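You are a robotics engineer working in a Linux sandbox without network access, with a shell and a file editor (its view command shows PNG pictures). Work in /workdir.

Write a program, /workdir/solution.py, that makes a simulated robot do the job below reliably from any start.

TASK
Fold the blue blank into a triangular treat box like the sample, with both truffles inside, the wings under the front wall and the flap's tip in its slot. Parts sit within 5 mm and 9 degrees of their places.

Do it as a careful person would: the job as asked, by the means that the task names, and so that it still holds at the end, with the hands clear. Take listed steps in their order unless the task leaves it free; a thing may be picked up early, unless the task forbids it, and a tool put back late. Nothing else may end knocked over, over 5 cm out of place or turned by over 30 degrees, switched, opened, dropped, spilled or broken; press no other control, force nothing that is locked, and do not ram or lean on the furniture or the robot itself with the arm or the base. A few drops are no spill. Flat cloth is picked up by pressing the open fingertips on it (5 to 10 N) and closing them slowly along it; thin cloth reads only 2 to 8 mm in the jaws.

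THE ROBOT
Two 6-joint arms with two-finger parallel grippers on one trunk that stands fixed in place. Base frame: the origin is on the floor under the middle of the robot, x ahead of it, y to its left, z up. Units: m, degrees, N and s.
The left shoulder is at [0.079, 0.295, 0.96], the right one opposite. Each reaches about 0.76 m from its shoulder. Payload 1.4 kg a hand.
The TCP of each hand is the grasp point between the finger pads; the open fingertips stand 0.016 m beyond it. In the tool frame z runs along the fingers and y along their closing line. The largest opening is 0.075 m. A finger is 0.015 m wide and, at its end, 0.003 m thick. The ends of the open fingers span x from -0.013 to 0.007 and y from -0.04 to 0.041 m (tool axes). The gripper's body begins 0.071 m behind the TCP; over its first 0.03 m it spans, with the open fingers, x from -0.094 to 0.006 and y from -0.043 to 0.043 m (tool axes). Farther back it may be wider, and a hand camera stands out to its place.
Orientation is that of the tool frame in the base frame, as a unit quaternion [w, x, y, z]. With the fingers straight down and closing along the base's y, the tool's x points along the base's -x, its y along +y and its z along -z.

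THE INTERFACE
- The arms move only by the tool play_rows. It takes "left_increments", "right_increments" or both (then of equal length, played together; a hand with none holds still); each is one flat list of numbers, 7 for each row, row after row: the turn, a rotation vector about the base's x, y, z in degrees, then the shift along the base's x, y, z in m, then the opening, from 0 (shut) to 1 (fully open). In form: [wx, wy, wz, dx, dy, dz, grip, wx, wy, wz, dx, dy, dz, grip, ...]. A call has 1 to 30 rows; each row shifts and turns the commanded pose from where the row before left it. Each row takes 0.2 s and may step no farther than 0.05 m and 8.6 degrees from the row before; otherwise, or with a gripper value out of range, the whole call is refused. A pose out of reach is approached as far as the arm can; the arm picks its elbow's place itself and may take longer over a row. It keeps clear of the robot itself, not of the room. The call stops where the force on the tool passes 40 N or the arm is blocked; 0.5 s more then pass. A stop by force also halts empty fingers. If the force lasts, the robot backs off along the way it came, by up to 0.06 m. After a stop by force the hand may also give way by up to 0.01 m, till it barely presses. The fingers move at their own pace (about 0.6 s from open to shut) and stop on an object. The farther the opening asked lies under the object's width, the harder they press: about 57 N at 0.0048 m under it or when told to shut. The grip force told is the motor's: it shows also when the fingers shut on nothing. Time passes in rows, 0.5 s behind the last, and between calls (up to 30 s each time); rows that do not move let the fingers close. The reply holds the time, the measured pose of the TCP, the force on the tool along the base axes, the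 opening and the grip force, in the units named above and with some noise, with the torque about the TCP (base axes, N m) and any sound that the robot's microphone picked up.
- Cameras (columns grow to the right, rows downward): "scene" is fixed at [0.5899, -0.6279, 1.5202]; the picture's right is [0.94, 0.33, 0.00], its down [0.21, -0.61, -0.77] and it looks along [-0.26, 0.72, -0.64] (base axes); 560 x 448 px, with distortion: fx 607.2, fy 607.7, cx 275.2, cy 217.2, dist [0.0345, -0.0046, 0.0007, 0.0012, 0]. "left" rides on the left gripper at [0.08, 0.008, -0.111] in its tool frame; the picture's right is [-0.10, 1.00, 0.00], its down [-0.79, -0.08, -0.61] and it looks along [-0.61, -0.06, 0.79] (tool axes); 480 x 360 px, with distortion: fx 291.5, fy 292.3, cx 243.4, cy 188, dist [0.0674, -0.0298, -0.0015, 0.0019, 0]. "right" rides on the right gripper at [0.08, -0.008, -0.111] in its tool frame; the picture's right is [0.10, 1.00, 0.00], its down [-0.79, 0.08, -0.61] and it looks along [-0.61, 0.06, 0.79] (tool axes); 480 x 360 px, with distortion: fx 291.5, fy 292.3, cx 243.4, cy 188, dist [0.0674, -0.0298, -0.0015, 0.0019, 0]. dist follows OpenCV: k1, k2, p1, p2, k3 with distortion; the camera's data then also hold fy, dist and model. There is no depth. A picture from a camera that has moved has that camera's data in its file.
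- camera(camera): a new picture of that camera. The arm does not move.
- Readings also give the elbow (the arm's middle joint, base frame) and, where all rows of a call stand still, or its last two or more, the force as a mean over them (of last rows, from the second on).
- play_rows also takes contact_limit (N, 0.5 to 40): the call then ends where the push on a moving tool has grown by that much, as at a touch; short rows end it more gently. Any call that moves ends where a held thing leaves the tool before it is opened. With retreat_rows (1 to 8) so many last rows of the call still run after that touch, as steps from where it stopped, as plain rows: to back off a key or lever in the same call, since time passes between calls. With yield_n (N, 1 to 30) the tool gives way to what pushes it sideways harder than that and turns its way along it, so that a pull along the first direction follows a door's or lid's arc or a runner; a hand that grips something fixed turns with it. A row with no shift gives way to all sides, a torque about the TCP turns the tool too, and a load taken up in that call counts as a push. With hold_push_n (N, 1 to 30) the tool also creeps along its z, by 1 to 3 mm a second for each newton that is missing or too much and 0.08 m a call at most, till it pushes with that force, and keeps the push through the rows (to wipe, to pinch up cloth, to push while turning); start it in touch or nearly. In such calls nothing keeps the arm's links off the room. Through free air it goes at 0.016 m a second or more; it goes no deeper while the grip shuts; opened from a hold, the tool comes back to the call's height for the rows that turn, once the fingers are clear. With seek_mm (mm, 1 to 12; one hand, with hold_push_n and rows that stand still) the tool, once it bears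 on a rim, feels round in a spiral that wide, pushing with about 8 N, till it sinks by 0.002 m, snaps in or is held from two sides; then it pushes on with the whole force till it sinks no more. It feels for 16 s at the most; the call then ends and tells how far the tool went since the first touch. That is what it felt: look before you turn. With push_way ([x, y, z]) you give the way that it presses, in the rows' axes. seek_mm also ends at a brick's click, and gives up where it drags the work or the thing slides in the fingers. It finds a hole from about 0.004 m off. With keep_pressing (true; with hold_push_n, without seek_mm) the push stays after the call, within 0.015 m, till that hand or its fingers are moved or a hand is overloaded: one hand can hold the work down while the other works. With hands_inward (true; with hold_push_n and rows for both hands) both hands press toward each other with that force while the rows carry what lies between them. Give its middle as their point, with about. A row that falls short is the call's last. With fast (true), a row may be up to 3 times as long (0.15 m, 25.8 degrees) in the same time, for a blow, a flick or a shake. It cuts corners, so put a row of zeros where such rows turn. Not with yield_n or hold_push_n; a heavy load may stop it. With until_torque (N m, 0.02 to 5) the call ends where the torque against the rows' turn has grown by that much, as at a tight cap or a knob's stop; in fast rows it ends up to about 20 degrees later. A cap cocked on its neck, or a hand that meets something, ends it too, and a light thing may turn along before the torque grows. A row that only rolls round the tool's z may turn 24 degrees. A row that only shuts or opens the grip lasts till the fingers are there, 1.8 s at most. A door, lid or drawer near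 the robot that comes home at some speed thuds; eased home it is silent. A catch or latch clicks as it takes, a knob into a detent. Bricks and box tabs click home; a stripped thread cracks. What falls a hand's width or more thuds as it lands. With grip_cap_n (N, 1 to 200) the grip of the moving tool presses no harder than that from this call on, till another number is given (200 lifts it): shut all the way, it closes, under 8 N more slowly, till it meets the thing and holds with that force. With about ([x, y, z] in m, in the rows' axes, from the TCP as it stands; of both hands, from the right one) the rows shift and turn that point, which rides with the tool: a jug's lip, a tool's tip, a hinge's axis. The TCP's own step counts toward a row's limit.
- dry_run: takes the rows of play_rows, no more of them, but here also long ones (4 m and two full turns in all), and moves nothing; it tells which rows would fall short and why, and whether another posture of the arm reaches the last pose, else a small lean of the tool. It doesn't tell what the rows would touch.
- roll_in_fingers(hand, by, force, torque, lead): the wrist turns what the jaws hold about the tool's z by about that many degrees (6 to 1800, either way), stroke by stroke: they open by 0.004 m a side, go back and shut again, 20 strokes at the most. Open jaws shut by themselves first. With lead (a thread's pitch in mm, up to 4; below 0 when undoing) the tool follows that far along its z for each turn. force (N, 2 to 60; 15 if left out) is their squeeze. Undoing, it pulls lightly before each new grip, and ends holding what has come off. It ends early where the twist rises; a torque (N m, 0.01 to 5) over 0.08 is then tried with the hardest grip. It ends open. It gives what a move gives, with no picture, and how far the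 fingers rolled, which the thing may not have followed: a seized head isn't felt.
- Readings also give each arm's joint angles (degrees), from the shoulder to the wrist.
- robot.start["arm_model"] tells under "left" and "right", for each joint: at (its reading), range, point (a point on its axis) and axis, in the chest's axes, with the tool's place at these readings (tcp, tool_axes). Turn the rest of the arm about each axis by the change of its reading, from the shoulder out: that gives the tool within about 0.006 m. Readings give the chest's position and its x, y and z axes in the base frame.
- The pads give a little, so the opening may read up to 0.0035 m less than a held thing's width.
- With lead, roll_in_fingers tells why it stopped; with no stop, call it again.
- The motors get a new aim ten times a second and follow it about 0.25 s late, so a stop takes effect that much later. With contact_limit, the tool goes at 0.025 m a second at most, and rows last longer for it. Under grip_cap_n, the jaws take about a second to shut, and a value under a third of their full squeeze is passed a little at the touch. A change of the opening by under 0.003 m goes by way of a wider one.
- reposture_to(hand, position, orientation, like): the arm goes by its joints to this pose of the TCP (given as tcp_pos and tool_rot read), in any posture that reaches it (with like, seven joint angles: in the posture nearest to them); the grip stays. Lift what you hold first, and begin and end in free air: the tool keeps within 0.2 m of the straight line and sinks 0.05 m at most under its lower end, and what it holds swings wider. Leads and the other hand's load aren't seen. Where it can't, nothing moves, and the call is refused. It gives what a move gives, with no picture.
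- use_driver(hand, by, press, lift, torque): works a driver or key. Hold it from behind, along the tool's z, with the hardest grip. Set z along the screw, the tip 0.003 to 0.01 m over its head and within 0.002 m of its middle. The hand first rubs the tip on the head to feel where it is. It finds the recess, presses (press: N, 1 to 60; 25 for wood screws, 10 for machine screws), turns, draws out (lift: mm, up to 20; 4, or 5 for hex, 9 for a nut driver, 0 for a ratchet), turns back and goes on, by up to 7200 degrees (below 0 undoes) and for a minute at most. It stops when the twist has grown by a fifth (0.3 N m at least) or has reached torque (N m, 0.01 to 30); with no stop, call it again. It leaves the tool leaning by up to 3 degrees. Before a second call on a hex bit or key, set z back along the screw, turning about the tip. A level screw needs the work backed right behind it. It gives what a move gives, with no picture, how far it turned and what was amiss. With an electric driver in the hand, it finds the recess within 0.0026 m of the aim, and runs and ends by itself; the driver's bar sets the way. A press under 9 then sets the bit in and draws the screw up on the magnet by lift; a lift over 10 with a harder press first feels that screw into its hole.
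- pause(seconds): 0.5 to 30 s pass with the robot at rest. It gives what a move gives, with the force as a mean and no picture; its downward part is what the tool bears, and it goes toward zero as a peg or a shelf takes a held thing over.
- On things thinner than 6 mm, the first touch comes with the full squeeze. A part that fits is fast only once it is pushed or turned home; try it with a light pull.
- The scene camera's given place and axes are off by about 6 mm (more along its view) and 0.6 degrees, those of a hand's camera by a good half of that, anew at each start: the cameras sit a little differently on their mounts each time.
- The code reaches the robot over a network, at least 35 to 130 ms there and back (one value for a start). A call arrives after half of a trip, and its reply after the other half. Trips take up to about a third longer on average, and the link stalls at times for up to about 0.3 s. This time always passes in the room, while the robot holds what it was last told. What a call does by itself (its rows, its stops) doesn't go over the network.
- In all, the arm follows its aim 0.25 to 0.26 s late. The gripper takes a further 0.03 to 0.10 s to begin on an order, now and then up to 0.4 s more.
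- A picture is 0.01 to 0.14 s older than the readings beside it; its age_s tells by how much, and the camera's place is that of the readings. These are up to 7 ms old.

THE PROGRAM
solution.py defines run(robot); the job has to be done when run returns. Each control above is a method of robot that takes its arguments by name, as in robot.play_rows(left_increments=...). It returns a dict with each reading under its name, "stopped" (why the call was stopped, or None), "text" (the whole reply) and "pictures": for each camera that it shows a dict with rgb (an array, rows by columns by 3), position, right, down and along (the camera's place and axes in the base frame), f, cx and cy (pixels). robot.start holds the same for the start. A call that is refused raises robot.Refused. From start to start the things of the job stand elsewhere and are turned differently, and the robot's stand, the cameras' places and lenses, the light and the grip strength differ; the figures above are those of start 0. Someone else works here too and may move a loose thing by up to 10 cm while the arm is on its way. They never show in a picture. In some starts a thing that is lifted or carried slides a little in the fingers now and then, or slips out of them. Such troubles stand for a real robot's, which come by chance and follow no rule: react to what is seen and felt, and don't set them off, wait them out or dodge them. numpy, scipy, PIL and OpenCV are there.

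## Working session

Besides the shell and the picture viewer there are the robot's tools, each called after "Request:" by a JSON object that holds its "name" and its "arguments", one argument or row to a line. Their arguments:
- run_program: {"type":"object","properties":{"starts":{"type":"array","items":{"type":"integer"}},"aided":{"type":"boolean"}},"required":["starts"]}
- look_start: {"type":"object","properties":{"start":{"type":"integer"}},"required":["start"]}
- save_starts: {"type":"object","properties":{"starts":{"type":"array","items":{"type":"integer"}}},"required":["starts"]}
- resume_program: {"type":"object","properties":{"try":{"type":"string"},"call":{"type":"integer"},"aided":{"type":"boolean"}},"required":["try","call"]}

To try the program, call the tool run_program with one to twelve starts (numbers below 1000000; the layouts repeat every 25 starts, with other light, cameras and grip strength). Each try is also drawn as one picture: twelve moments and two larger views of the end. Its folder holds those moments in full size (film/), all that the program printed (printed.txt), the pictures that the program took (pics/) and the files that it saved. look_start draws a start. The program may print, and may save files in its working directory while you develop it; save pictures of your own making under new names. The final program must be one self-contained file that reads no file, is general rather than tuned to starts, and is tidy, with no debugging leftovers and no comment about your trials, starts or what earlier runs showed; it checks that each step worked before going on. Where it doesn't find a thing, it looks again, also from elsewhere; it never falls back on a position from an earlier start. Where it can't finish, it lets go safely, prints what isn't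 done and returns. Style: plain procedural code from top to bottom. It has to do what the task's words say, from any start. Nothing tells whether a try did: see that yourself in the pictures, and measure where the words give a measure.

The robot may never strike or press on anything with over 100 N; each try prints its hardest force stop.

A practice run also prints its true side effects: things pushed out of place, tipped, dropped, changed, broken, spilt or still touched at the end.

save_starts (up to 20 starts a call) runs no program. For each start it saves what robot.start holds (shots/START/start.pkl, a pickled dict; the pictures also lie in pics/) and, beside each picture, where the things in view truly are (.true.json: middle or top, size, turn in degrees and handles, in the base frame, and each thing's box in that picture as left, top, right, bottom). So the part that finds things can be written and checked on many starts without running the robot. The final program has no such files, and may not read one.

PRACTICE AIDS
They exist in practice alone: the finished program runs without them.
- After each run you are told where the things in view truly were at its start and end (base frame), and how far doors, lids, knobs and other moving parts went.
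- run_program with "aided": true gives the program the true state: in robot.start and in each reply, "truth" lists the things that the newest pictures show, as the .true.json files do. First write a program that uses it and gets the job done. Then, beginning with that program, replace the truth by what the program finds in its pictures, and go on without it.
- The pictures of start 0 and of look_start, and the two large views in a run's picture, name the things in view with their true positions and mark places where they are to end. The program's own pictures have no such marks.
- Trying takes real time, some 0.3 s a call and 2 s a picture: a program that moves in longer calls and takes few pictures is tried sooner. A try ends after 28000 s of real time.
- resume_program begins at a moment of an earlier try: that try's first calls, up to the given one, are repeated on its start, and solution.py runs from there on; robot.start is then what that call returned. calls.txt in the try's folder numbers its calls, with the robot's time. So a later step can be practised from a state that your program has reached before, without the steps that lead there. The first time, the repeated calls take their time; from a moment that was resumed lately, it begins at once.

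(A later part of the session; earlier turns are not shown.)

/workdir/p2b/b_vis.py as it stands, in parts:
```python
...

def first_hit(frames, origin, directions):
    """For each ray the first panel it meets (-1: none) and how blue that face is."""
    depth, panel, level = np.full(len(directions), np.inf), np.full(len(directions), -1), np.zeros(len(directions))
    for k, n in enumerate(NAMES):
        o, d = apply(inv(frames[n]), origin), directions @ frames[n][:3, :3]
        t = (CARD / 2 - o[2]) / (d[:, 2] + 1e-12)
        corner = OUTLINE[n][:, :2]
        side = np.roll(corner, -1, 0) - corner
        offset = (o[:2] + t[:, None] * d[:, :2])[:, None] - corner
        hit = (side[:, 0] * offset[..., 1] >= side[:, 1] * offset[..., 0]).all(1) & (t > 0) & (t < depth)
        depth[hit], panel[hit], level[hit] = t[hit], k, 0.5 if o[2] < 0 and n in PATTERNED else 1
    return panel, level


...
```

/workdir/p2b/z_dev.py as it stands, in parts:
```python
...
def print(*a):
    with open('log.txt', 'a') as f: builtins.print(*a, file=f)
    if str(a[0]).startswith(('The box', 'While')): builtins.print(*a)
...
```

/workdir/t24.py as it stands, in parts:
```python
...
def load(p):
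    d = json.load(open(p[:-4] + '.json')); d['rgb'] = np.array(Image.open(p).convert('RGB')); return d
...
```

```bash
cd /workdir && cat p2/a_geom.py && cat p2/c_ctl.py
```

```text
"""Fold the blue blank into a triangular treat box with both truffles inside.

The left hand creases the ends, the wings, the flap's tip and the long walls. The right hand
puts the truffles in. Both then push the walls shut, and the left presses the tip into its slot.

A model of the blank (its place and its crease angles) and of the arms' reading errors is fitted
to the hand cameras' pictures after every step; a step is repeated until the pictures show it done.
"""
import cv2
import numpy as np
from scipy.spatial.transform import Rotation

# ---------------------------------------------------------------- geometry
# Lengths are in mm and angles in degrees, except joint angles (radians).


def rot(vector):
    return cv2.Rodrigues(np.asarray(vector, float))[0]


def rotvec(R):
    return Rotation.from_matrix(R).as_rotvec()


def frame(R=np.eye(3), p=(0, 0, 0)):
    T = np.eye(4)
    T[:3, :3], T[:3, 3] = R, p
    return T


def shift(x=0, y=0, z=0):
    return frame(p=(x, y, z))


def turn_x(angle):
    return frame(rot([np.radians(angle), 0, 0]))


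def turn_y(angle):
    return frame(rot([0, np.radians(angle), 0]))


def turn_z(angle):
    return frame(rot([0, 0, np.radians(angle)]))


def inv(T):
    return frame(T[:3, :3].T, -T[:3, :3].T @ T[:3, 3])


def apply(T, points):
    return np.asarray(points, float) @ T[:3, :3].T + T[:3, 3]


def nearest_rotation(M):
    U, _, V = np.linalg.svd(M)
    return U @ V


def gap(A, B):
    """Shift and rotation vector that lead from pose A to pose B."""
    return np.r_[B[:3, 3] - A[:3, 3], rotvec(B[:3, :3] @ A[:3, :3].T)]


def between(A, B, step, turn):
    """Poses from A (left out) to B, at most step and turn apart."""
    d = gap(A, B)
    n = int(np.ceil(max(1, np.linalg.norm(d[:3]) / step, np.degrees(np.linalg.norm(d[3:])) / turn)))
    return [frame(rot(d[3:] * t) @ A[:3, :3], A[:3, 3] + d[:3] * t) for t in np.arange(1, n + 1) / n]


def sin(angle):
    return np.sin(np.radians(angle))


def cos(angle):
    return np.cos(np.radians(angle))


def wrap(angle):
    return (angle + 180) % 360 - 180


# ---------------------------------------------------------------- the blank
# Its frame: origin in the middle of the base, x along the ridge, y toward the back wall.

TABLE = 750.0
CARD = 1.5
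# name: parent, a point on the crease, the way the flat panel points from it, flat outline
PANELS = {
    'base': (None, (0, 0), 0, [(-50, -35), (50, -35), (50, 35), (-50, 35)]),
    'front': ('base', (0, -35), -90, [(-50, -35), (-50, -103), (50, -103), (50, -35)]),
    'back': ('base', (0, 35), 90, [(50, 35), (50, 107.2), (-50, 107.2), (-50, 35)]),
    'flap': ('back', (0, 107.2), 90, [(50, 107.2), (9.05, 151.35), (-9.05, 151.35), (-50, 107.2)]),
    'tip': ('flap', (0, 151.35), 90, [(9.05, 151.35), (5.9, 160.5), (-5.9, 160.5), (-9.05, 151.35)]),
    'right end': ('base', (50, 0), 0, [(50, -33.4), (108.4, 0), (50, 33.4)]),
    'left end': ('base', (-50, 0), 180, [(-50, 33.4), (-108.4, 0), (-50, -33.4)]),
    'right wing': ('right end', (79.3, -16.65), -60, [(55.5, -30.4), (68.8, -47.6), (103, -27.9), (103.15, -2.9)]),
    'left wing': ('left end', (-79.3, -16.65), -120, [(-103.15, -2.9), (-103, -27.9), (-68.8, -47.6), (-55.5, -30.4)]),
}
NAMES = list(PANELS)
FOLDS = NAMES[1:]
ENDS = ('left end', 'right end')
PATTERNED = ('front', 'flap')
CREASE = {n: shift(*point, CARD / 2) @ turn_z(way) for n, (_, point, way, _) in PANELS.items()}
OUTLINE = {n: np.c_[v[3], np.full(len(v[3]), CARD / 2)] for n, v in PANELS.items()}


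def panel_frames(place, angles):
    """For each panel the transform from the flat blank to the room."""
    frames = {'base': shift(place[0], place[1], TABLE) @ turn_z(place[2])}
    for n, angle in zip(FOLDS, angles):
        frames[n] = frames[PANELS[n][0]] @ CREASE[n] @ turn_y(-angle) @ inv(CREASE[n])
    return frames


def rest_angle(deepest):
    """Where a crease springs back to from its deepest fold."""
    return max(0.0, 0.61 * (deepest - 18))


def rim_samples():
    """Points along the panels' edges, with each one's panel and its edge's direction."""
    owner, points, along = [], [], []
    for k, n in enumerate(NAMES):
        for a, b in zip(OUTLINE[n], np.roll(OUTLINE[n], -1, 0)):
            length = np.linalg.norm(b - a)
            for s in np.linspace(2.5, length - 2.5, int(length / (1.5 if n == 'tip' else 3.5))):
                owner.append(k)
                along.append((b - a) / length)
                points.append(a + s * along[-1])
    return np.array(owner), np.array(points), np.array(along)


RIM_OWNER, RIM, RIM_ALONG = rim_samples()


# ---------------------------------------------------------------- arm model

JOINTS = [0, 1, 3, 4, 5, 6]
TIP = shift(4, 0, 15)
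DOWN = frame(np.diag([-1.0, 1, -1]))


def make_arm(start, hand):
    model, chest = start['arm_model'][hand], np.array(start['chest position'])
    axes = np.array(model['axis'])[JOINTS]
    side = 1 if hand == 'left' else -1
    camera_axes = [[-0.0975 * side, -0.7871, -0.609], [0.9952, -0.077 * side, -0.0597 * side], [0, -0.612, 0.7908]]
    return dict(zero=np.radians(model['at'])[JOINTS], range=np.radians(model['range'])[JOINTS],
                axis=axes / np.linalg.norm(axes, axis=1)[:, None], point=(np.array(model['point'])[JOINTS] + chest) * 1000,
                tool=frame(nearest_rotation(np.array(model['tool_axes']).T), (np.array(model['tcp']) + chest) * 1000) @ TIP,
                mount_read=inv(TIP) @ frame(nearest_rotation(camera_axes), (80, 8 * side, -111)))


def forward(arm, q, jacobian=False):
    """Pose of the point between the fingertips."""
    T, axes, points = np.eye(4), [], []
    for axis, point, angle in zip(arm['axis'], arm['point'], q - arm['zero']):
        axes.append(T[:3, :3] @ axis)
        points.append(apply(T, point))
        R = rot(axis * angle)
        T = T @ frame(R, point - R @ point)
    T = T @ arm['tool']
    if jacobian:
        return T, np.vstack([np.cross(axes, T[:3, 3] - points).T, np.transpose(axes)])
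    return T


def inverse(arm, pose, q):
    weight = np.array([1e-3] * 3 + [1] * 3)
    for _ in range(30):
        T, J = forward(arm, q, True)
        error, J = gap(T, pose) * weight, J * weight[:, None]
        if np.abs(error).max() < 1e-6:
            break
        step = np.linalg.solve(J.T @ J + 1e-6 * np.eye(6), J.T @ error)
        q = q + step * min(1, 0.4 / np.abs(step).max())
    return q


# ---------------------------------------------------------------- moving the arms

HANDS = ('left', 'right')
FULL_OPENING = 75.0
SQUEEZE = {'left': 200, 'right': 1.5}  # N; the right hand handles the soft truffles
FRICTION = np.radians([0.38, 1.3, 0.68, 0.95, 0.8, 0.72])  # how far a moving joint trails its command
FREE_AIR = 20  # N; the joints' friction alone reads less
STIFFNESS = np.array([80, 80, 80, 10, 10, 10]) * 1000.0  # N mm per radian
# corners of the gripper's body and camera, from the fingertips
BULK = [(x, y, z) for y in (-43, 43) for x, z in ((-98, -86), (2, -86), (-98, -130))] + [(96, -30, -120), (96, 30, -120)]

# The estimate: both arms' joint errors, the blank's place and its crease angles.
ERRORS = {'left': slice(0, 6), 'right': slice(6, 12)}
PLACE = slice(12, 15)
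ANGLES = slice(15, 23)
SLOT_OF = {n: 15 + k for k, n in enumerate(FOLDS)}

state = {}  # the robot, both arms and what is known of the blank


class Trouble(Exception):
    """A step did not work."""


class Slipped(Trouble):
    """The jaws lost their hold."""


def read_arm(reply, hand):
    """Take over a reply's readings."""
    arm = state[hand]
    w, x, y, z = reply[hand + '_tool_rot']
    pose = frame(Rotation.from_quat([x, y, z, w]).as_matrix(), np.array(reply[hand + '_tcp_pos']) * 1000) @ TIP
    arm['q'] = inverse(arm, pose, np.radians(reply[hand + '_joint angles'])[JOINTS])
    arm['width'], arm['squeeze'] = reply[hand + '_width'] * 1000, reply[hand + '_gripper_force']
    arm['force'], arm['torque'] = np.linalg.norm(reply[hand + '_ft_force']), np.array(reply[hand + '_torque'])


def set_up(robot):
    """Each arm has q (its joints as read), aim (where they should be) and command (the aim and its lead)."""
    state.update(robot=robot, estimate=np.zeros(23), sounds='', doubt={}, slack=1, inside=[], presses=0,
                 covariance=np.diag(np.array([1, 1.5, 1.5, 3, 3, 3] * 2 + [15, 15, 3] + [0.3] * 8) ** 2))
    for hand in HANDS:
        arm = state[hand] = make_arm(robot.start, hand)
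        read_arm(robot.start, hand)
        arm.update(command=arm['q'], aim=arm['q'], way=np.zeros(6), sag=np.zeros(6), press=0,
                   opening=FULL_OPENING, seen=False, midblue=0.015)


def errors(hand):
    return np.radians(state['estimate'][ERRORS[hand]])


def tip_pose(hand, key='q'):
    """Where the fingertips truly are, or are aimed."""
    return forward(state[hand], state[hand][key] + errors(hand))


def joints_for(hand, pose, near):
    return inverse(state[hand], pose, near + errors(hand)) - errors(hand)


def heading(hand, point):
    """Direction and distance from the arm's shoulder to a point."""
    x, y = (point[:2] - state[hand]['point'][0][:2])
    return np.degrees(np.arctan2(y, x)), np.hypot(x, y)


def joint_room(arm, q):
    """Degrees to spare to the nearest joint limit; twice as many are wanted to a stretched elbow."""
    return min(np.degrees(np.r_[q - arm['range'][:, 0], arm['range'][:, 1] - q]).min(), np.degrees(q[2]) / 2 - 11)


def reaches(hand, q, pose):
    return np.abs(gap(forward(state[hand], q + errors(hand)), pose)).max() < 0.05


def leeway(hand, poses):
    """The least room, in degrees to a joint limit or mm of the gripper's body to the table, along the poses."""
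    arm, room = state[hand], np.inf
    way, _ = heading(hand, poses[0][:3, 3])
    q = np.radians([way, 40, 70, 70, 90, 0])
    for pose in between(forward(arm, q), poses[0], 200, 30)[:-1]:
        q = joints_for(hand, pose, q)
    for pose in poses:
        q = joints_for(hand, pose, q)
        if not reaches(hand, q, pose):
            return -90
        room = min(room, joint_room(arm, q), apply(pose, BULK)[:, 2].min() - TABLE - 5)
    return room


def choose(hand, poses_for, options, what):
    """The first option whose poses leave the arm good room, else the roomiest."""
    best, most = None, 4
    for option in options:
        room = leeway(hand, poses_for(option))
        if room >= 10:
            return option
        if room > most:
            best, most = option, room
    if best is None:
        raise Trouble('%s is out of reach' % what)
    return best


def play(rows_of, still=2, cap=None):
    """Send each hand its rows (joint command, opening), then some rows that stand still."""
    numbers = {hand: [] for hand in rows_of}
    for k in range(max(map(len, rows_of.values())) + still):
        steps = {}
        for hand, rows in rows_of.items():
            arm = state[hand]
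            before = forward(arm, arm['command']) @ inv(TIP)
            arm['command'], arm['opening'] = rows[min(k, len(rows) - 1)]
            d = gap(before, forward(arm, arm['command']) @ inv(TIP))
            steps[hand] = np.r_[np.degrees(d[3:]), d[:3] / 1000]
        parts = 1 + int(max(max(np.linalg.norm(s[:3]) / 8.4, np.linalg.norm(s[3:]) / 0.048) for s in steps.values()))
        for hand, s in steps.items():
            numbers[hand] += [[*(s / parts), np.clip(state[hand]['opening'] / FULL_OPENING, 0, 1)]] * parts
    count = len(numbers[hand])
    for chunk in np.array_split(np.arange(count), -(-count // 30)):
        increments = {hand + '_increments': np.array(rows)[chunk].ravel().tolist() for hand, rows in numbers.items()}
        reply = state['robot'].play_rows(**increments, grip_cap_n=cap or max(SQUEEZE[hand] for hand in rows_of))
        for hand in HANDS:
            read_arm(reply, hand)
        state['sounds'] += reply['text'] if 'click' in reply['text'] else ''
        stop = reply['stopped'] or 'out of reach' in reply['text'] and max(map(off_aim, rows_of)) > 12 and 'short of its aim'
        if stop:
            for hand in rows_of:
                state[hand].update(command=state[hand]['q'], aim=state[hand]['q'], press=0)
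            raise (Slipped if 'held thing' in stop else Trouble)('the arm was ' + stop)


def plan(hand, poses, opening=None, press=0, push=(0, 0, 0), step=20, turn=5):
    """Rows through the poses, leading the joints by their friction, a downward press and any other push (N).

    A press is taken off before the hand moves, and put on gently at the first pose."""
    arm, rows = state[hand], []

    def add(width):
        force = np.add(push, (0, 0, -arm['press']))
        lead = arm['sag'] + FRICTION * arm['way'] + force @ forward(arm, arm['aim'], True)[1][:3] / STIFFNESS
        rows.append((arm['aim'] + lead, width))

    openings = np.broadcast_to(arm['opening'] if opening is None else opening, len(poses))
    previous = arm['q']
    if press < arm['press']:
        arm['press'] = press
        add(arm['opening'])
    for pose, width in zip(poses, openings):
        for point in between(tip_pose(hand, 'aim'), pose, step, turn):
            q = joints_for(hand, point, arm['aim'])
            if not reaches(hand, q, point) or joint_room(arm, q) < min(1, joint_room(arm, arm['q']) - 1):
                arm['aim'] = arm['q']
                raise Trouble('a pose is out of the %s arm\'s reach' % hand)
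            arm['way'] = np.clip(arm['way'] + (q - previous) / np.radians(0.12), -1, 1)
            arm['aim'] = previous = q
            add(width)
        while arm['press'] < press:
            arm['press'] = min(press, arm['press'] + np.clip(arm['press'], 2, 6))
            add(width)
    return rows


def move(hand, *poses, still=2, cap=None, **how):
    play({hand: plan(hand, list(poses), **how)}, still, cap)


def note_sag(hand):
    """At rest in free air: what the joints trail their command by, beyond their friction."""
    arm = state[hand]
    lag = arm['command'] - arm['q']
    if arm['force'] < FREE_AIR:
        kept = np.clip(arm['sag'], lag - FRICTION, lag + FRICTION)
        arm['sag'] = np.where(np.abs(arm['way']) == 1, lag - arm['way'] * FRICTION, kept)


def off_aim(hand):
    return np.linalg.norm(gap(tip_pose(hand), tip_pose(hand, 'aim'))[:3])


def settle(hand, tolerance=0.8):
    """Work the joints up to their aim, in free air."""
    arm = state[hand]
    for _ in range(4):
        note_sag(hand)
        if off_aim(hand) < tolerance or arm['force'] > FREE_AIR:
            return
        missing, levers = arm['aim'] - arm['q'], np.linalg.norm(forward(arm, arm['q'], True)[1][:3], axis=0)
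        way = np.sign(missing) * (np.abs(missing) * levers > tolerance / 3)
        lead = arm['sag'] + FRICTION * way * np.where(way == arm['way'], 1, 0.8)
        arm['way'] = way
        play({hand: [(np.where(way, arm['aim'], arm['q']) + lead, arm['opening'])]})


def regardless(action):
    """Do something in which the jaws may well lose their hold, which stops the robot."""
    for _ in range(3):
        try:
            return action()
        except Slipped:
            continue


def grip(hand, opening, still=3, cap=None):
    play({hand: [(state[hand]['command'], opening)]}, still, cap)


def eased(hand, pose):
    """The pose, its fingers tilted away from the shoulder as far as the arm's reach needs."""
    spot = shift(*pose[:3, 3]) @ turn_z(heading(hand, pose[:3, 3])[0])
    tilts = [spot @ turn_y(-tilt) @ inv(spot) @ pose for tilt in range(0, 61, 4)]
    return choose(hand, lambda tilted: [tilted], tilts, 'a pose')


def travel(hand, pose, opening=None, height=None):
    """Go to a pose by way of the free air over the blank."""
    arm, rows, height = state[hand], [], height or free_height()
    for k, stop in enumerate((tip_pose(hand, 'aim'), pose)):
        above = eased(hand, shift(z=max(0, TABLE + height - stop[2, 3])) @ stop)
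        q = arm['aim']
        for point in between(tip_pose(hand, 'aim'), above, 100, 20):
            q = joints_for(hand, eased(hand, point) if k else point, q)
        stops = np.linspace(arm['aim'], q, 2 + int(np.degrees(np.abs(q - arm['aim']).max()) / 7))[1:]
        poses = [forward(arm, joints + errors(hand)) for joints in stops]
        dips = [k * (TABLE + height - point[2, 3]) for point in poses]
        poses = [eased(hand, shift(z=dip) @ point) if dip > 3 else point for point, dip in zip(poses, dips)]
        rows += plan(hand, poses, opening if k else None, step=45, turn=8)
    play({hand: rows + plan(hand, [pose], opening, step=25, turn=7)})


def upright(hand, point, tilt):
    """A pose at the point, the fingers tilted away from the shoulder."""
    return shift(*point) @ turn_z(heading(hand, np.array(point))[0]) @ turn_y(-tilt) @ DOWN


def park(hand):
    travel(hand, upright(hand, (340, 400 if hand == 'left' else -400, TABLE + 190), 0))


# ---------------------------------------------------------------- keeping track of the blank


def blank():
    return panel_frames(state['estimate'][PLACE], state['estimate'][ANGLES])


def angle_of(name):
    return state['estimate'][SLOT_OF[name]]


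def height_of(name):
    """How high a panel reaches over the table."""
    return apply(blank()[name], OUTLINE[name])[:, 2].max() - TABLE


def free_height():
    return max(90, max(map(height_of, NAMES)) + 30)


def crease(name):
    """Frame on a crease: x along the parent's plane toward the panel, y along the crease, z off the inner face."""
    return blank()[PANELS[name][0]] @ CREASE[name]


def expect(name, angle, spread):
    """Note the angle that a crease should have now, and how unsure that is."""
    k = SLOT_OF[name]
    state['estimate'][k] = angle
    state['covariance'][k, :] = state['covariance'][:, k] = 0
    state['covariance'][k, k] = 0.3 ** 2
    state['doubt'][name] = spread


def may_have_moved(distance, turn):
    """Widen the next picture's search for the blank's place."""
    state['doubt']['place'] = np.maximum(state['doubt'].get('place', 0), (distance, turn))


def may_have_bent(*names, by=6):
    """Have the next picture searched for these creases' angles."""
    state['doubt'].update({name: max(by, state['doubt'].get(name, 0)) for name in names})


def is_latched():
    """Only the tip in its slot keeps the back this far over."""
    return angle_of('back') > 105


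def expect_latched():
    for name in ('front', 'back', 'flap', 'tip', 'left wing', 'right wing'):
        expect(name, 120 if name in ('front', 'back', 'flap') else 90, 2)


def camera_place(arm, picture):
    """Where the camera sits on the hand, going by the fully open fingertips in its picture; None if they do not show."""
    ends = np.array([[2, -39.3, 0], [2, 39.3, 0]])
    pixels = [fingertip_pixel(picture, guess) for guess in project(picture, arm['mount_read'], ends)]
    if pixels[0] is None or pixels[1] is None:
        return None
    d = rays(picture, arm['mount_read'], pixels)
    depth = np.linalg.lstsq(np.c_[-d[0], d[1]], ends[1] - ends[0], rcond=None)[0]
    place = ends.mean(0) - depth @ d / 2
    return place if np.linalg.norm(place - arm['mount_read'][:3, 3]) < 20 else None


def calibrate_camera(hand):
    """Take pictures over several spots until two agree on the camera's place, and park the hand."""
    arm, places = state[hand], []
    for x, y in ((440, 320), (340, 400), (440, 420), (470, 240), (380, 260), (300, 330), (500, 340), (400, 480)):
        travel(hand, eased(hand, upright(hand, (x, y if hand == 'left' else -y, TABLE + 190), 0)), FULL_OPENING)
        place = camera_place(arm, state['robot'].camera(camera=hand)['pictures'][hand])
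        if place is None:
            continue
        for other in places:
            if np.linalg.norm(place - other) < 1.2:
                arm['mount'] = frame(arm['mount_read'][:3, :3], (place + other) / 2)
                return park(hand)
        places.append(place)
    raise Trouble('the %s camera does not show the fingertips' % hand)


def search(picture, blue, sharp, view, estimate, doubt):
    """Scan the doubtful place and angles for the best match with the picture."""
    known = np.isfinite(blue).astype(np.float32)
    blurred = cv2.GaussianBlur(np.nan_to_num(blue), (0, 0), 2) / (cv2.GaussianBlur(known, (0, 0), 2) + 1e-6)
    blurred[known == 0] = np.nan
    lines = np.clip((cv2.dilate(sharp, np.ones((5, 5), np.uint8)) - 0.01) * 60, 0, 1) + 0 * blue
    estimate = estimate.copy()
    distance, turn = doubt['place']
    cell = max(2.5, distance / 12)
    grid = np.stack(np.meshgrid(*[np.arange(-distance, distance + 0.1, cell)] * 2), -1).reshape(-1, 2)
    trials = []
    for yaw in np.linspace(-turn, turn, 1 + 2 * int(np.ceil(turn / 2.5))):
        camera, frames = view(estimate + np.eye(23)[14] * yaw)
        index, _, normal, step = expected_edges(picture, camera, frames)
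        if step.any():
            shifted = rim_points(frames, index[step > 0]) + np.c_[grid, np.zeros(len(grid))][:, None]
            pixels = project(picture, camera, shifted)
            scores = np.nansum(step_support(blurred, pixels, normal[step > 0], 2 + cell), -1)
            trials.append((scores.max(), *grid[scores.argmax()], yaw))
    if trials:
        estimate[PLACE] += max(trials)[1:]
    for name in FOLDS:
        if doubt[name] > 4:
            trials, now = [], estimate[SLOT_OF[name]]
            for change in np.arange(-3, max(110, now + 20), 6 if name == 'tip' else 3) - now:
                _, pixels, normal, step = expected_edges(picture, *view(estimate + np.eye(23)[SLOT_OF[name]] * change))
                support = np.where(step == 1, step_support(blurred, pixels, normal, 3), sample(lines, pixels))
                crowd = np.maximum(0, 1 - np.linalg.norm(pixels - pixels[:, None], axis=2) / 7).sum(1)
                score = np.nansum((support - 0.35) / crowd * np.where(step == 0.5, 0.4, 1))
                trials.append((score - 2.5 * np.log1p((change / doubt[name]) ** 2), change))
            estimate[SLOT_OF[name]] += max(trials)[1]
    return estimate


def fit_picture(hand, picture, doubt):
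    """The estimate and covariance that fit the picture, and per panel how many plain edge points match and show."""
    arm, blue, sharp, prior = state[hand], blueness(picture), sharpness(picture), state['estimate']
    q = inverse(arm, camera_pose(picture) @ inv(arm['mount_read']), arm['q'])
    drift = np.zeros(23)
    drift[ERRORS[hand]] = np.array([0.15, 0.15, 0.15, 0.6, 0.4, 0.3]) * doubt.get('arm', 1)
    drift[PLACE] = np.array(doubt['place'])[[0, 0, 1]] / 2 if 'place' in doubt else 0.2
    drift[ANGLES] = [doubt.get(n, 0.5) for n in FOLDS]
    information = np.linalg.inv(state['covariance'] + np.diag(drift ** 2))

    def view(x):
        return forward(arm, q + np.radians(x[ERRORS[hand]])) @ arm['mount'], panel_frames(x[PLACE], x[ANGLES])

    def across(x):
        camera, frames = view(x)
        return (project(picture, camera, rim_points(frames, index[found])) * normal[found]).sum(1)

    def seen_from_camera(x):
        camera, frames = view(x)
        return (inv(camera) @ frames['base'])[:3, 3]

    J = np.stack([seen_from_camera(prior + d) - seen_from_camera(prior) for d in np.eye(23) * 0.01], 1) / 0.01
    blur = np.sqrt(np.trace(J @ state['covariance'] @ J.T)) + 2 * (doubt.get('arm', 1) - 1)
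    scan = np.maximum(doubt.get('place', 0), np.clip((2 * blur, blur / 2), (2.5, 1), (45, 10)))
    unsure = np.hypot(np.sqrt(np.diag(state['covariance'])), drift)[ANGLES]
    x = search(picture, blue, sharp, view, prior, dict(zip(FOLDS, unsure), place=scan))
    prior = np.r_[prior[:ANGLES.start], x[ANGLES]]
    for reach in (20, 14, 9, 6, 4, 3, 3)[2 if blur < 4 and scan[0] < 40 else 0:]:
        index, pixels, normal, step = expected_edges(picture, *view(x))
        if len(index) < 20:
            return None
        offset = np.where(step > 0, find_steps(blue, pixels, normal, step, reach),
                          find_lines(sharp, pixels, normal, min(reach, 6)))
        offset[np.isnan(sample(blue, pixels))] = np.nan
        found = np.isfinite(offset)
        if found.sum() < 20:
            return None
        here = across(x)
        J = np.stack([across(x + d) - here for d in np.eye(23) * 0.01], 1) / 0.01
        change = np.zeros(23)
        for _ in range(5):
            miss = offset[found] - J @ change
            weight = np.maximum(step[found], 0.5) ** 2 / (1 + (miss * 4 / reach) ** 2) / (reach / 1.5) ** 2
            change = np.linalg.solve(information + (J.T * weight) @ J,
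                                     (J.T * weight) @ offset[found] + information @ (prior - x))
        x = x + change
    plain = (step == 1) & np.isfinite(sample(blue, pixels + 4 * normal) + sample(blue, pixels - 4 * normal))
    matched = np.bincount(RIM_OWNER[index[found][plain[found] & (np.abs(miss) < 1.5)]], minlength=len(NAMES))
    shown = np.bincount(RIM_OWNER[index[plain]], minlength=len(NAMES))
    state['fits'] = state.get('fits', []) + [dict(x=x, view=view(x), picture=picture, blur=blur, pixels=pixels, found=found, miss=miss, matched=matched, shown=shown)]
    evidence = step[found][np.abs(miss) < 1.5].sum()
    big = np.array(NAMES) != 'tip'
    share = 1 - (shown - matched)[big].sum() / (shown[big].sum() + 8)
    worth = (2 * matched - shown).sum() + cover(picture, np.clip((blue - arm['midblue']) * 20, -1, 1), *view(x)) / 2
    return dict(estimate=x, covariance=np.linalg.inv(information + (J.T * weight) @ J), matched=matched, shown=shown,
                evidence=evidence, share=share, worth=worth, midblue=np.median(sample(blue, pixels[plain])) if plain.any() else 0)


def look(hand):
    """Fit the blank to a new picture of the hand's camera and update the estimate; False if it does not fit.

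    If the fit is poor, others are tried in which more has changed than expected; they must do clearly better."""
    arm, fits = state[hand], []
    note_sag(hand)
    picture = arm['picture'] = state['robot'].camera(camera=hand)['pictures'][hand]
    wider = {**state['doubt'], 'arm': 4, 'place': np.maximum(state['doubt'].get('place', 0), (45, 12))}
    for handicap, doubt in ((0, state['doubt']), (10, wider)):
        fit = fit_picture(hand, picture, doubt)
        if fit is None:
            continue
        astray = [n for n, matched, shown in zip(FOLDS, fit['matched'][1:], fit['shown'][1:]) if shown > 2 * matched + 3]
        parents = {PANELS[n][0]: 12 for n in astray if n != 'tip'}
        again = astray and fit_picture(hand, picture, {**doubt, **parents, **dict.fromkeys(astray, 25)})
        least = 25 if np.max(doubt.get('place', 0)) < 50 else 70
        fits += [(each['worth'] - handicap - extra, each) for extra, each in ((0, fit), (6, again))
                 if each and each['evidence'] >= least and each['share'] >= 0.75]
        if fit['evidence'] >= least and fit['share'] >= 0.9:
            break
    if not fits:
        return False
    fit = max(fits, key=lambda pair: pair[0])[1]
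    state.update(estimate=fit['estimate'], covariance=fit['covariance'], doubt={})
    arm.update(seen=True, midblue=0.7 * arm['midblue'] + 0.3 * fit['midblue'])
    return True
```

```bash
cd /workdir && cat > t29.py <<'EOF'
import sys,glob,gzip,pickle,copy,numpy as np,cv2
cv2.setNumThreads(1)
G={}; exec(compile(''.join(open('/workdir/p2/%s.py'%n).read()+'\n' for n in 'a_geom b_vis c_ctl d_fold d_shut d_fill e_job z_dev'.split()),'dev','exec'),G); S=G['state']
cases=[]
for run in sorted(glob.glob('runs/08[7-9]_*')+glob.glob('runs/09[0-9]_*')+glob.glob('runs/10[0-9]_*')):
  for f in sorted(glob.glob(run+'/look_*.pkl'))[-14:]:
    hand,before,pic,truth=pickle.load(gzip.open(f))
    if hand!='right' or before['estimate'][16]<105 or before['doubt'].get('left end',0)<8 or 'left end' not in truth or 'right end' not in truth: continue
    S.clear(); S.update(copy.deepcopy(before)); S['doubt'].update({'left end':10,'right end':10})
    class R:
        def camera(s,camera): return {'pictures':pic}
    S['robot']=R(); ok=G['_look'](hand)
    S.pop('robot'); S.pop('fits',None)
    cases.append((f,ok,copy.deepcopy(S),pic['right'],truth['right end']['now'],truth['left end']['now']))
    print(f,ok,'true %3.0f %3.0f fit %3.0f %3.0f'%(truth['right end']['now'],truth['left end']['now'],*S['estimate'][19:21]))
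pickle.dump(cases,open('shutcases.pkl','wb'))
EOF
python3 t29.py
```

```text
runs/091_start102/look_033.pkl True true  72  74 fit  74  74
runs/091_start102/look_055.pkl True true  88  85 fit  93  85
runs/092_start102/look_101.pkl True true  93  93 fit  93  90
runs/093_start110/look_514.pkl True true  92  92 fit  90  90
runs/093_start111/look_569.pkl True true  90  94 fit  87  92
runs/093_start112/look_614.pkl True true  92  93 fit  90  93
runs/093_start113/look_624.pkl True true  78  94 fit  80  90
runs/093_start113/look_637.pkl True true  78  94 fit  79  93
runs/093_start113/look_666.pkl True true  78  94 fit  79  90
runs/093_start113/look_679.pkl True true  78  94 fit  79  90
runs/093_start114/look_515.pkl True true  92  92 fit  90  93
runs/093_start115/look_505.pkl False true  90  94 fit  90  94
runs/093_start127/look_531.pkl True true  91  93 fit  90  91
runs/093_start132/look_460.pkl True true  92  92 fit  93  90
runs/094_start113/look_550.pkl True true  75  94 fit  76  93
runs/094_start113/look_573.pkl True true  75  94 fit  76  90
runs/094_start113/look_602.pkl True true  88  94 fit  93  93
runs/095_start116/look_483.pkl True true  93  92 fit  93  93
runs/095_start117/look_502.pkl True true  93  93 fit  93  93
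runs/095_start118/look_526.pkl True true  93  92 fit  93  90
runs/095_start119/look_542.pkl True true  92  91 fit  93  93
runs/095_start120/look_604.pkl True true  93  94 fit  93  91
runs/095_start121/look_551.pkl True true  92  94 fit  93  93
runs/095_start122/look_621.pkl True true  94  93 fit  96  93
runs/095_start123/look_593.pkl True true  92  94 fit  93  93
runs/095_start124/look_525.pkl True true  93  94 fit  93  96
runs/095_start125/look_512.pkl True true  92  91 fit  93  89
runs/096_start126/look_522.pkl True true  93  94 fit  93  93
runs/096_start128/look_536.pkl True true  91  93 fit  90  93
runs/096_start129/look_555.pkl True true  92  95 fit  93  96
runs/096_start130/look_522.pkl True true  92  92 fit  93  93
runs/096_start131/look_504.pkl True true  92  93 fit  93  90
runs/096_start133/look_488.pkl True true  93  94 fit  93  96
runs/096_start134/look_586.pkl True true  92  92 fit  93  93
runs/096_start135/look_543.pkl True true  92  93 fit  93  93
runs/096_start136/look_500.pkl True true  90  92 fit  90  91
runs/096_start136/look_528.pkl True true  90  93 fit  93  82
runs/096_start137/look_668.pkl True true  94  94 fit  93  96
runs/098_start138/look_556.pkl True true  91  92 fit  93  93
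runs/098_start139/look_487.pkl True true  92  95 fit  93  96
runs/098_start140/look_547.pkl True true  92  91 fit  90  87
runs/098_start140/look_551.pkl True true  92  91 fit  90  78
runs/098_start140/look_574.pkl True true  92  91 fit  93  87
runs/098_start140/look_578.pkl True true  92  91 fit  90  78
runs/098_start140/look_597.pkl True true  92  91 fit  93  86
runs/098_start141/look_502.pkl True true  93  93 fit  93  93
runs/098_start142/look_569.pkl True true  93  95 fit  93  93
runs/098_start143/look_541.pkl True true  93  92 fit  93  93
runs/098_start144/look_494.pkl True true  92  94 fit  93  96
runs/098_start145/look_602.pkl True true  92  93 fit  93  93
runs/098_start146/look_638.pkl True true  91  94 fit  90  92
runs/098_start147/look_482.pkl True true  92  93 fit  93  93
runs/099_start142/look_528.pkl True true  93  94 fit  93  93
runs/100_start142/look_503.pkl True true  79  85 fit  78  93
runs/100_start142/look_532.pkl True true  86  87 fit  85  93
runs/101_start142/look_499.pkl True true  76  76 fit  93  93
```

```bash
cd /workdir && cat > t30.py <<'EOF'
import sys,pickle,numpy as np,cv2
G={}; exec(compile(''.join(open('/workdir/p2/%s.py'%n).read()+'\n' for n in 'a_geom b_vis c_ctl d_fold d_shut d_fill e_job z_dev'.split()),'dev','exec'),G); S=G['state']
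cases=pickle.load(open('shutcases.pkl','rb'))
tiles=[]
for key in sys.argv[1:]:
  for f,ok,st,pic,r,l in cases:
    if key not in f: continue
    S.clear(); S.update(st)
    cam=G['tip_pose']('right')@S['right']['mount']; fr=G['blank']()
    c=G['project'](pic,cam,fr['base'][:3,3]+[0,0,25]).astype(int)
    Z=3; x0,y0=c[0]-95,c[1]-75
    img=cv2.warpAffine(pic['rgb'][...,::-1].copy(),np.array([[Z,0,-Z*x0+1],[0,Z,-Z*y0+1]],float),(190*Z,150*Z),flags=cv2.INTER_CUBIC)
    for n in ('front','left end','right end','flap','left wing','right wing'):
        p=(G['project'](pic,cam,G['apply'](fr[n],G['OUTLINE'][n]))-[x0,y0])*Z+1
        for q in p: cv2.circle(img,tuple(np.round(q).astype(int)),2,(0,0,255) if 'end' in n else (0,255,0) if 'wing' in n else (0,0,0),-1)
    cv2.putText(img,'%s R%.0f L%.0f'%(f[5:-4],r,l),(5,20),0,0.6,(0,0,0),2)
    tiles.append(img)
while len(tiles)%3: tiles.append(tiles[0]*0)
cv2.imwrite('a.png',np.vstack([np.hstack(tiles[i:i+3]) for i in range(0,len(tiles),3)]))
EOF
python3 t30.py 101_start142 100_start142/look_503 098_start140/look_551 098_start141 096_start136/look_528 093_start113/look_624
```

```text
(no output)
```

View /workdir/a.png

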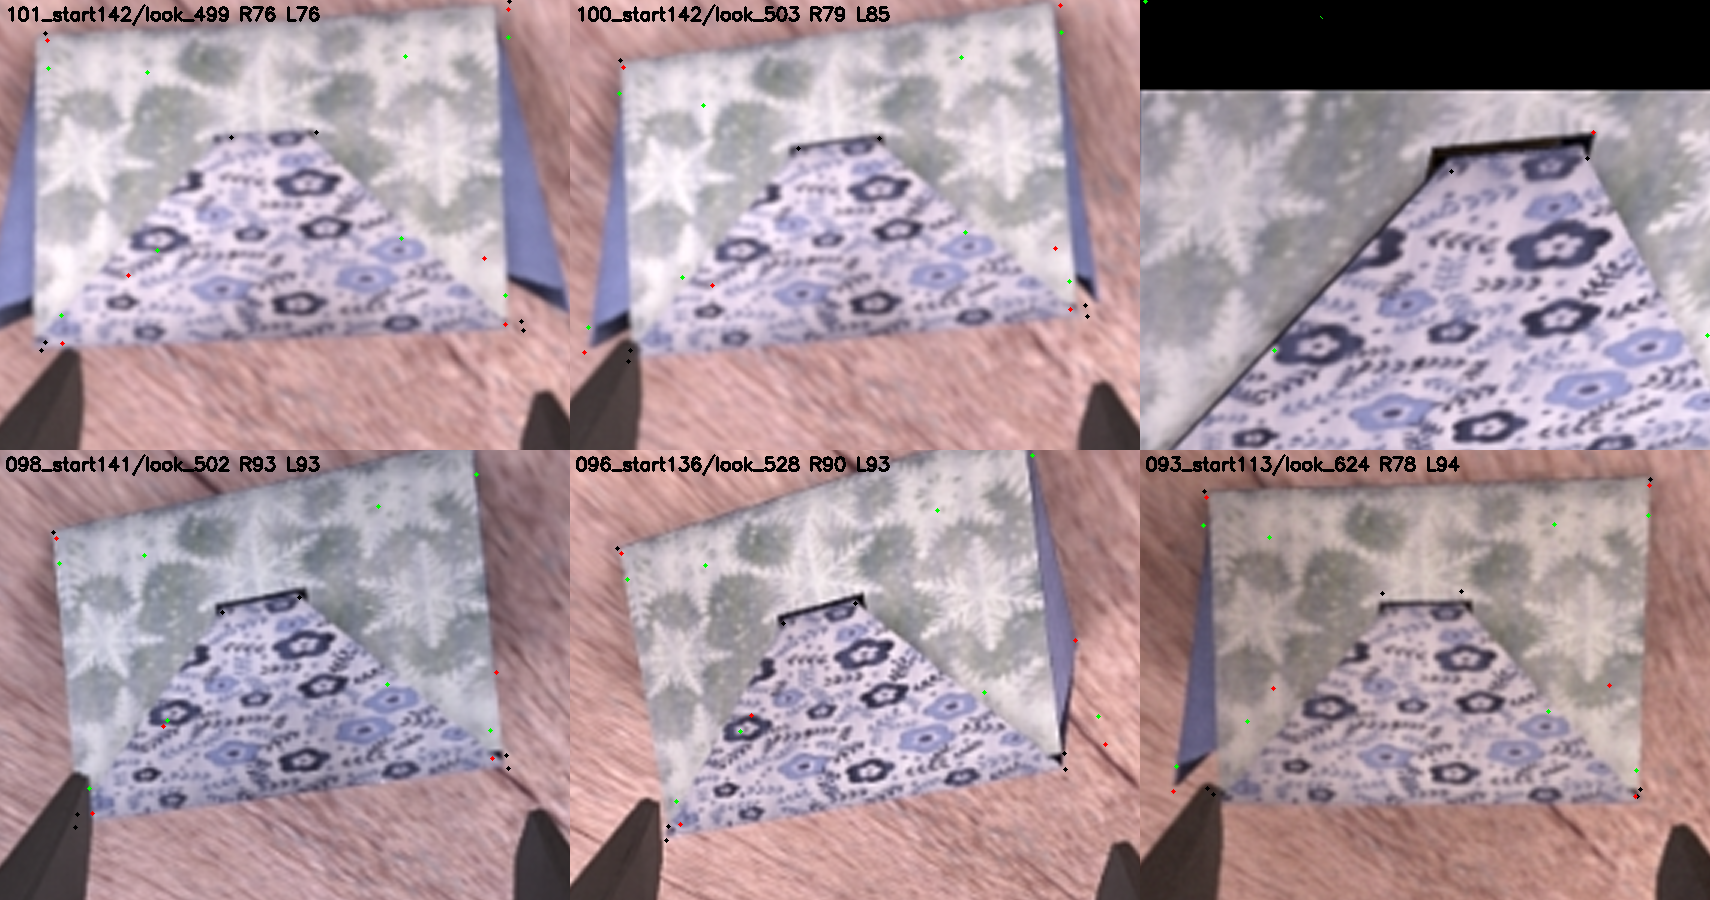

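```bash
cd /workdir && cat > t31.py <<'EOF'
import sys,pickle,time,numpy as np,cv2
G={}; exec(compile(''.join(open('/workdir/p2/%s.py'%n).read()+'\n' for n in 'a_geom b_vis c_ctl d_fold d_shut d_fill e_job z_dev'.split()),'dev','exec'),G); S=G['state']
cases=pickle.load(open('shutcases.pkl','rb'))
def cover(picture, tint, camera, frames, cell):
    rows, columns = (v.ravel() for v in np.mgrid[cell//2:tint.shape[0]:cell, cell//2:tint.shape[1]:cell])
    level = G['first_hit'](frames, camera[:3, 3], G['rays'](picture, camera, np.c_[columns, rows]))[1]
    seen = np.nan_to_num(tint[rows, columns])
    return seen[level == 1].sum() + np.maximum(seen[level == 0.5], 0).sum()
for f,ok,st,pic,r,l in cases:
    if '098_start140/look_551' in f or '098_start140/look_578' in f: continue
    S.clear(); S.update(st)
    cam=G['tip_pose']('right')@S['right']['mount']
    t=time.time(); out=[]
    fit=S['estimate'][19:21].copy()
    tint=np.clip((G['blueness'](pic)-S['right']['midblue'])*20,-1,1)
    for cell in (3,):
      for name in ('right end','left end'):
        sc=[]
        for a in range(92,59,-2):
            G['expect'](name,a,3); sc.append((cover(pic,tint,cam,G['blank'](),cell),a))
        G['expect'](name,max(sc)[1],3); out.append('%3d (%4.1f)'%(max(sc)[1],max(sc)[0]-sc[0][0]))
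    print(f[5:-4].replace('start','').replace('look_',''),'true %3.0f %3.0f fit %3.0f %3.0f |'%(r,l,*fit),' '.join(out),'%.1f %.3f'%(time.time()-t,S['right']['midblue']))
EOF
python3 t31.py
```

```text
091_102/033 true  72  74 fit  74  74 |  92 ( 0.0)  92 ( 0.0) 0.6 nan
091_102/055 true  88  85 fit  93  85 |  92 ( 0.0)  92 ( 0.0) 0.5 nan
092_102/101 true  93  93 fit  93  90 |  92 ( 0.0)  92 ( 0.0) 0.6 nan
093_110/514 true  92  92 fit  90  90 |  92 ( 0.0)  92 ( 0.0) 0.5 nan
093_111/569 true  90  94 fit  87  92 |  92 ( 0.0)  92 ( 0.0) 0.5 nan
093_112/614 true  92  93 fit  90  93 |  92 ( 0.0)  92 ( 0.0) 0.5 nan
093_113/624 true  78  94 fit  80  90 |  92 ( 0.0)  92 ( 0.0) 0.5 nan
093_113/637 true  78  94 fit  79  93 |  92 ( 0.0)  92 ( 0.0) 0.6 nan
093_113/666 true  78  94 fit  79  90 |  92 ( 0.0)  92 ( 0.0) 0.5 nan
093_113/679 true  78  94 fit  79  90 |  92 ( 0.0)  92 ( 0.0) 0.5 nan
093_114/515 true  92  92 fit  90  93 |  92 ( 0.0)  92 ( 0.0) 0.5 nan
093_115/505 true  90  94 fit  90  94 |  92 ( 0.0)  92 ( 0.0) 0.5 nan
093_127/531 true  91  93 fit  90  91 |  92 ( 0.0)  92 ( 0.0) 0.5 nan
093_132/460 true  92  92 fit  93  90 |  92 ( 0.0)  92 ( 0.0) 0.5 nan
094_113/550 true  75  94 fit  76  93 |  92 ( 0.0)  92 ( 0.0) 0.5 nan
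094_113/573 true  75  94 fit  76  90 |  92 ( 0.0)  92 ( 0.0) 0.5 nan
094_113/602 true  88  94 fit  93  93 |  92 ( 0.0)  92 ( 0.0) 0.5 nan
095_116/483 true  93  92 fit  93  93 |  92 ( 0.0)  92 ( 0.0) 0.5 nan
095_117/502 true  93  93 fit  93  93 |  92 ( 0.0)  92 ( 0.0) 0.6 nan
095_118/526 true  93  92 fit  93  90 |  92 ( 0.0)  92 ( 0.0) 0.5 nan
095_119/542 true  92  91 fit  93  93 |  92 ( 0.0)  92 ( 0.0) 0.5 nan
095_120/604 true  93  94 fit  93  91 |  92 ( 0.0)  92 ( 0.0) 0.5 nan
095_121/551 true  92  94 fit  93  93 |  92 ( 0.0)  92 ( 0.0) 0.5 nan
095_122/621 true  94  93 fit  96  93 |  92 ( 0.0)  92 ( 0.0) 0.5 nan
095_123/593 true  92  94 fit  93  93 |  92 ( 0.0)  92 ( 0.0) 0.5 nan
095_124/525 true  93  94 fit  93  96 |  92 ( 0.0)  92 ( 0.0) 0.5 nan
095_125/512 true  92  91 fit  93  89 |  92 ( 0.0)  92 ( 0.0) 0.5 nan
096_126/522 true  93  94 fit  93  93 |  92 ( 0.0)  92 ( 0.0) 0.5 nan
096_128/536 true  91  93 fit  90  93 |  92 ( 0.0)  92 ( 0.0) 0.6 nan
096_129/555 true  92  95 fit  93  96 |  92 ( 0.0)  92 ( 0.0) 0.5 nan
096_130/522 true  92  92 fit  93  93 |  92 ( 0.0)  92 ( 0.0) 0.5 nan
096_131/504 true  92  93 fit  93  90 |  92 ( 0.0)  92 ( 0.0) 0.5 nan
096_133/488 true  93  94 fit  93  96 |  92 ( 0.0)  92 ( 0.0) 0.6 nan
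096_134/586 true  92  92 fit  93  93 |  92 ( 0.0)  92 ( 0.0) 0.5 nan
096_135/543 true  92  93 fit  93  93 |  92 ( 0.0)  92 ( 0.0) 0.4 nan
096_136/500 true  90  92 fit  90  91 |  92 ( 0.0)  92 ( 0.0) 0.5 0.003
096_136/528 true  90  93 fit  93  82 |  92 ( 0.0)  92 ( 0.0) 0.5 -0.009
096_137/668 true  94  94 fit  93  96 |  92 ( 0.0)  92 ( 0.0) 0.6 nan
098_138/556 true  91  92 fit  93  93 |  92 ( 0.0)  92 ( 0.0) 0.5 nan
098_139/487 true  92  95 fit  93  96 |  92 ( 0.0)  92 ( 0.0) 0.5 nan
098_140/547 true  92  91 fit  90  87 |  92 ( 0.0)  92 ( 0.0) 0.5 nan
098_140/574 true  92  91 fit  93  87 |  92 ( 0.0)  92 ( 0.0) 0.6 nan
098_140/597 true  92  91 fit  93  86 |  92 ( 0.0)  92 ( 0.0) 0.5 nan
098_141/502 true  93  93 fit  93  93 |  92 ( 0.0)  92 ( 0.0) 0.6 0.028
098_142/569 true  93  95 fit  93  93 |  92 ( 0.0)  92 ( 0.0) 0.5 nan
098_143/541 true  93  92 fit  93  93 |  92 ( 0.0)  92 ( 0.0) 0.5 nan
098_144/494 true  92  94 fit  93  96 |  92 ( 0.0)  92 ( 0.0) 0.5 nan
098_145/602 true  92  93 fit  93  93 |  92 ( 0.0)  92 ( 0.0) 0.5 nan
098_146/638 true  91  94 fit  90  92 |  92 ( 0.0)  92 ( 0.0) 0.5 nan
098_147/482 true  92  93 fit  93  93 |  92 ( 0.0)  92 ( 0.0) 0.5 nan
099_142/528 true  93  94 fit  93  93 |  92 ( 0.0)  92 ( 0.0) 0.5 nan
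100_142/503 true  79  85 fit  78  93 |  92 ( 0.0)  92 ( 0.0) 0.5 nan
100_142/532 true  86  87 fit  85  93 |  92 ( 0.0)  92 ( 0.0) 0.5 nan
101_142/499 true  76  76 fit  93  93 |  92 ( 0.0)  92 ( 0.0) 0.5 nan
```

```bash
cd /workdir && cat > t32.py <<'EOF'
import sys,glob,gzip,pickle,numpy as np
for run in sorted(glob.glob('runs/098_*')+glob.glob('runs/096_*')):
    first={}; last={}; n={'left':0,'right':0}; vals={'left':[],'right':[]}
    for f in sorted(glob.glob(run+'/look_*.pkl')):
        hand,before,pic,truth=pickle.load(gzip.open(f))
        n[hand]+=1
        m=before[hand]['midblue']
        if np.isnan(m): first.setdefault(hand,(n[hand],f[-7:-4]))
        else: vals[hand].append(m)
    print(run[5:],n,first,' '.join('%s %.3f..%.3f last %.3f'%(h,min(v),max(v),v[-1]) for h,v in vals.items() if v))
EOF
python3 t32.py
```

```text
096_start126 {'left': 70, 'right': 11} {'left': (25, '163'), 'right': (2, '379')} left 0.015..0.044 last 0.044 right 0.015..0.015 last 0.015
096_start128 {'left': 74, 'right': 11} {'left': (15, '093'), 'right': (2, '398')} left 0.015..0.017 last 0.016 right 0.015..0.015 last 0.015
096_start129 {'left': 85, 'right': 11} {'left': (5, '022'), 'right': (3, '415')} left -0.010..0.015 last -0.010 right 0.004..0.015 last 0.004
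096_start130 {'left': 71, 'right': 11} {'left': (5, '023'), 'right': (3, '379')} left -0.000..0.015 last -0.000 right 0.015..0.015 last 0.015
096_start131 {'left': 68, 'right': 11} {'left': (10, '037'), 'right': (4, '365')} left -0.011..0.015 last -0.011 right 0.004..0.015 last 0.004
096_start133 {'left': 69, 'right': 11} {'left': (5, '023'), 'right': (4, '353')} left 0.015..0.019 last 0.019 right 0.015..0.028 last 0.028
096_start134 {'left': 84, 'right': 11} {'left': (18, '100'), 'right': (2, '448')} left 0.015..0.020 last 0.017 right 0.015..0.015 last 0.015
096_start135 {'left': 81, 'right': 11} {'left': (9, '032'), 'right': (4, '415')} left 0.012..0.015 last 0.012 right 0.015..0.017 last 0.017
096_start136 {'left': 67, 'right': 14} {'left': (10, '047')} left -0.002..0.015 last -0.002 right 0.001..0.015 last 0.001
096_start137 {'left': 99, 'right': 14} {'left': (10, '035'), 'right': (2, '471')} left 0.012..0.015 last 0.013 right 0.015..0.015 last 0.015
098_start138 {'left': 79, 'right': 11} {'left': (19, '106'), 'right': (3, '411')} left -0.006..0.015 last -0.005 right 0.012..0.015 last 0.012
098_start139 {'left': 67, 'right': 11} {'left': (4, '021'), 'right': (4, '349')} left 0.015..0.017 last 0.017 right 0.013..0.015 last 0.013
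098_start140 {'left': 81, 'right': 17} {'left': (11, '074'), 'right': (4, '389')} left 0.015..0.031 last 0.031 right 0.015..0.019 last 0.019
098_start141 {'left': 66, 'right': 12} {'left': (11, '061')} left 0.015..0.023 last 0.022 right 0.015..0.039 last 0.039
098_start142 {'left': 75, 'right': 15} {'left': (12, '048'), 'right': (3, '367')} left 0.003..0.015 last 0.003 right 0.015..0.015 last 0.015
098_start143 {'left': 82, 'right': 11} {'left': (23, '101'), 'right': (10, '500')} left 0.002..0.015 last 0.004 right 0.008..0.015 last 0.009
098_start144 {'left': 70, 'right': 11} {'left': (17, '085'), 'right': (4, '361')} left -0.006..0.015 last -0.005 right 0.008..0.015 last 0.008
098_start145 {'left': 92, 'right': 12} {'left': (5, '024'), 'right': (2, '461')} left -0.007..0.015 last -0.007 right 0.015..0.015 last 0.015
098_start146 {'left': 106, 'right': 12} {'left': (23, '129'), 'right': (3, '483')} left 0.015..0.023 last 0.020 right 0.015..0.029 last 0.029
098_start147 {'left': 66, 'right': 11} {'left': (27, '156'), 'right': (4, '344')} left 0.015..0.029 last 0.027 right 0.015..0.017 last 0.017
```

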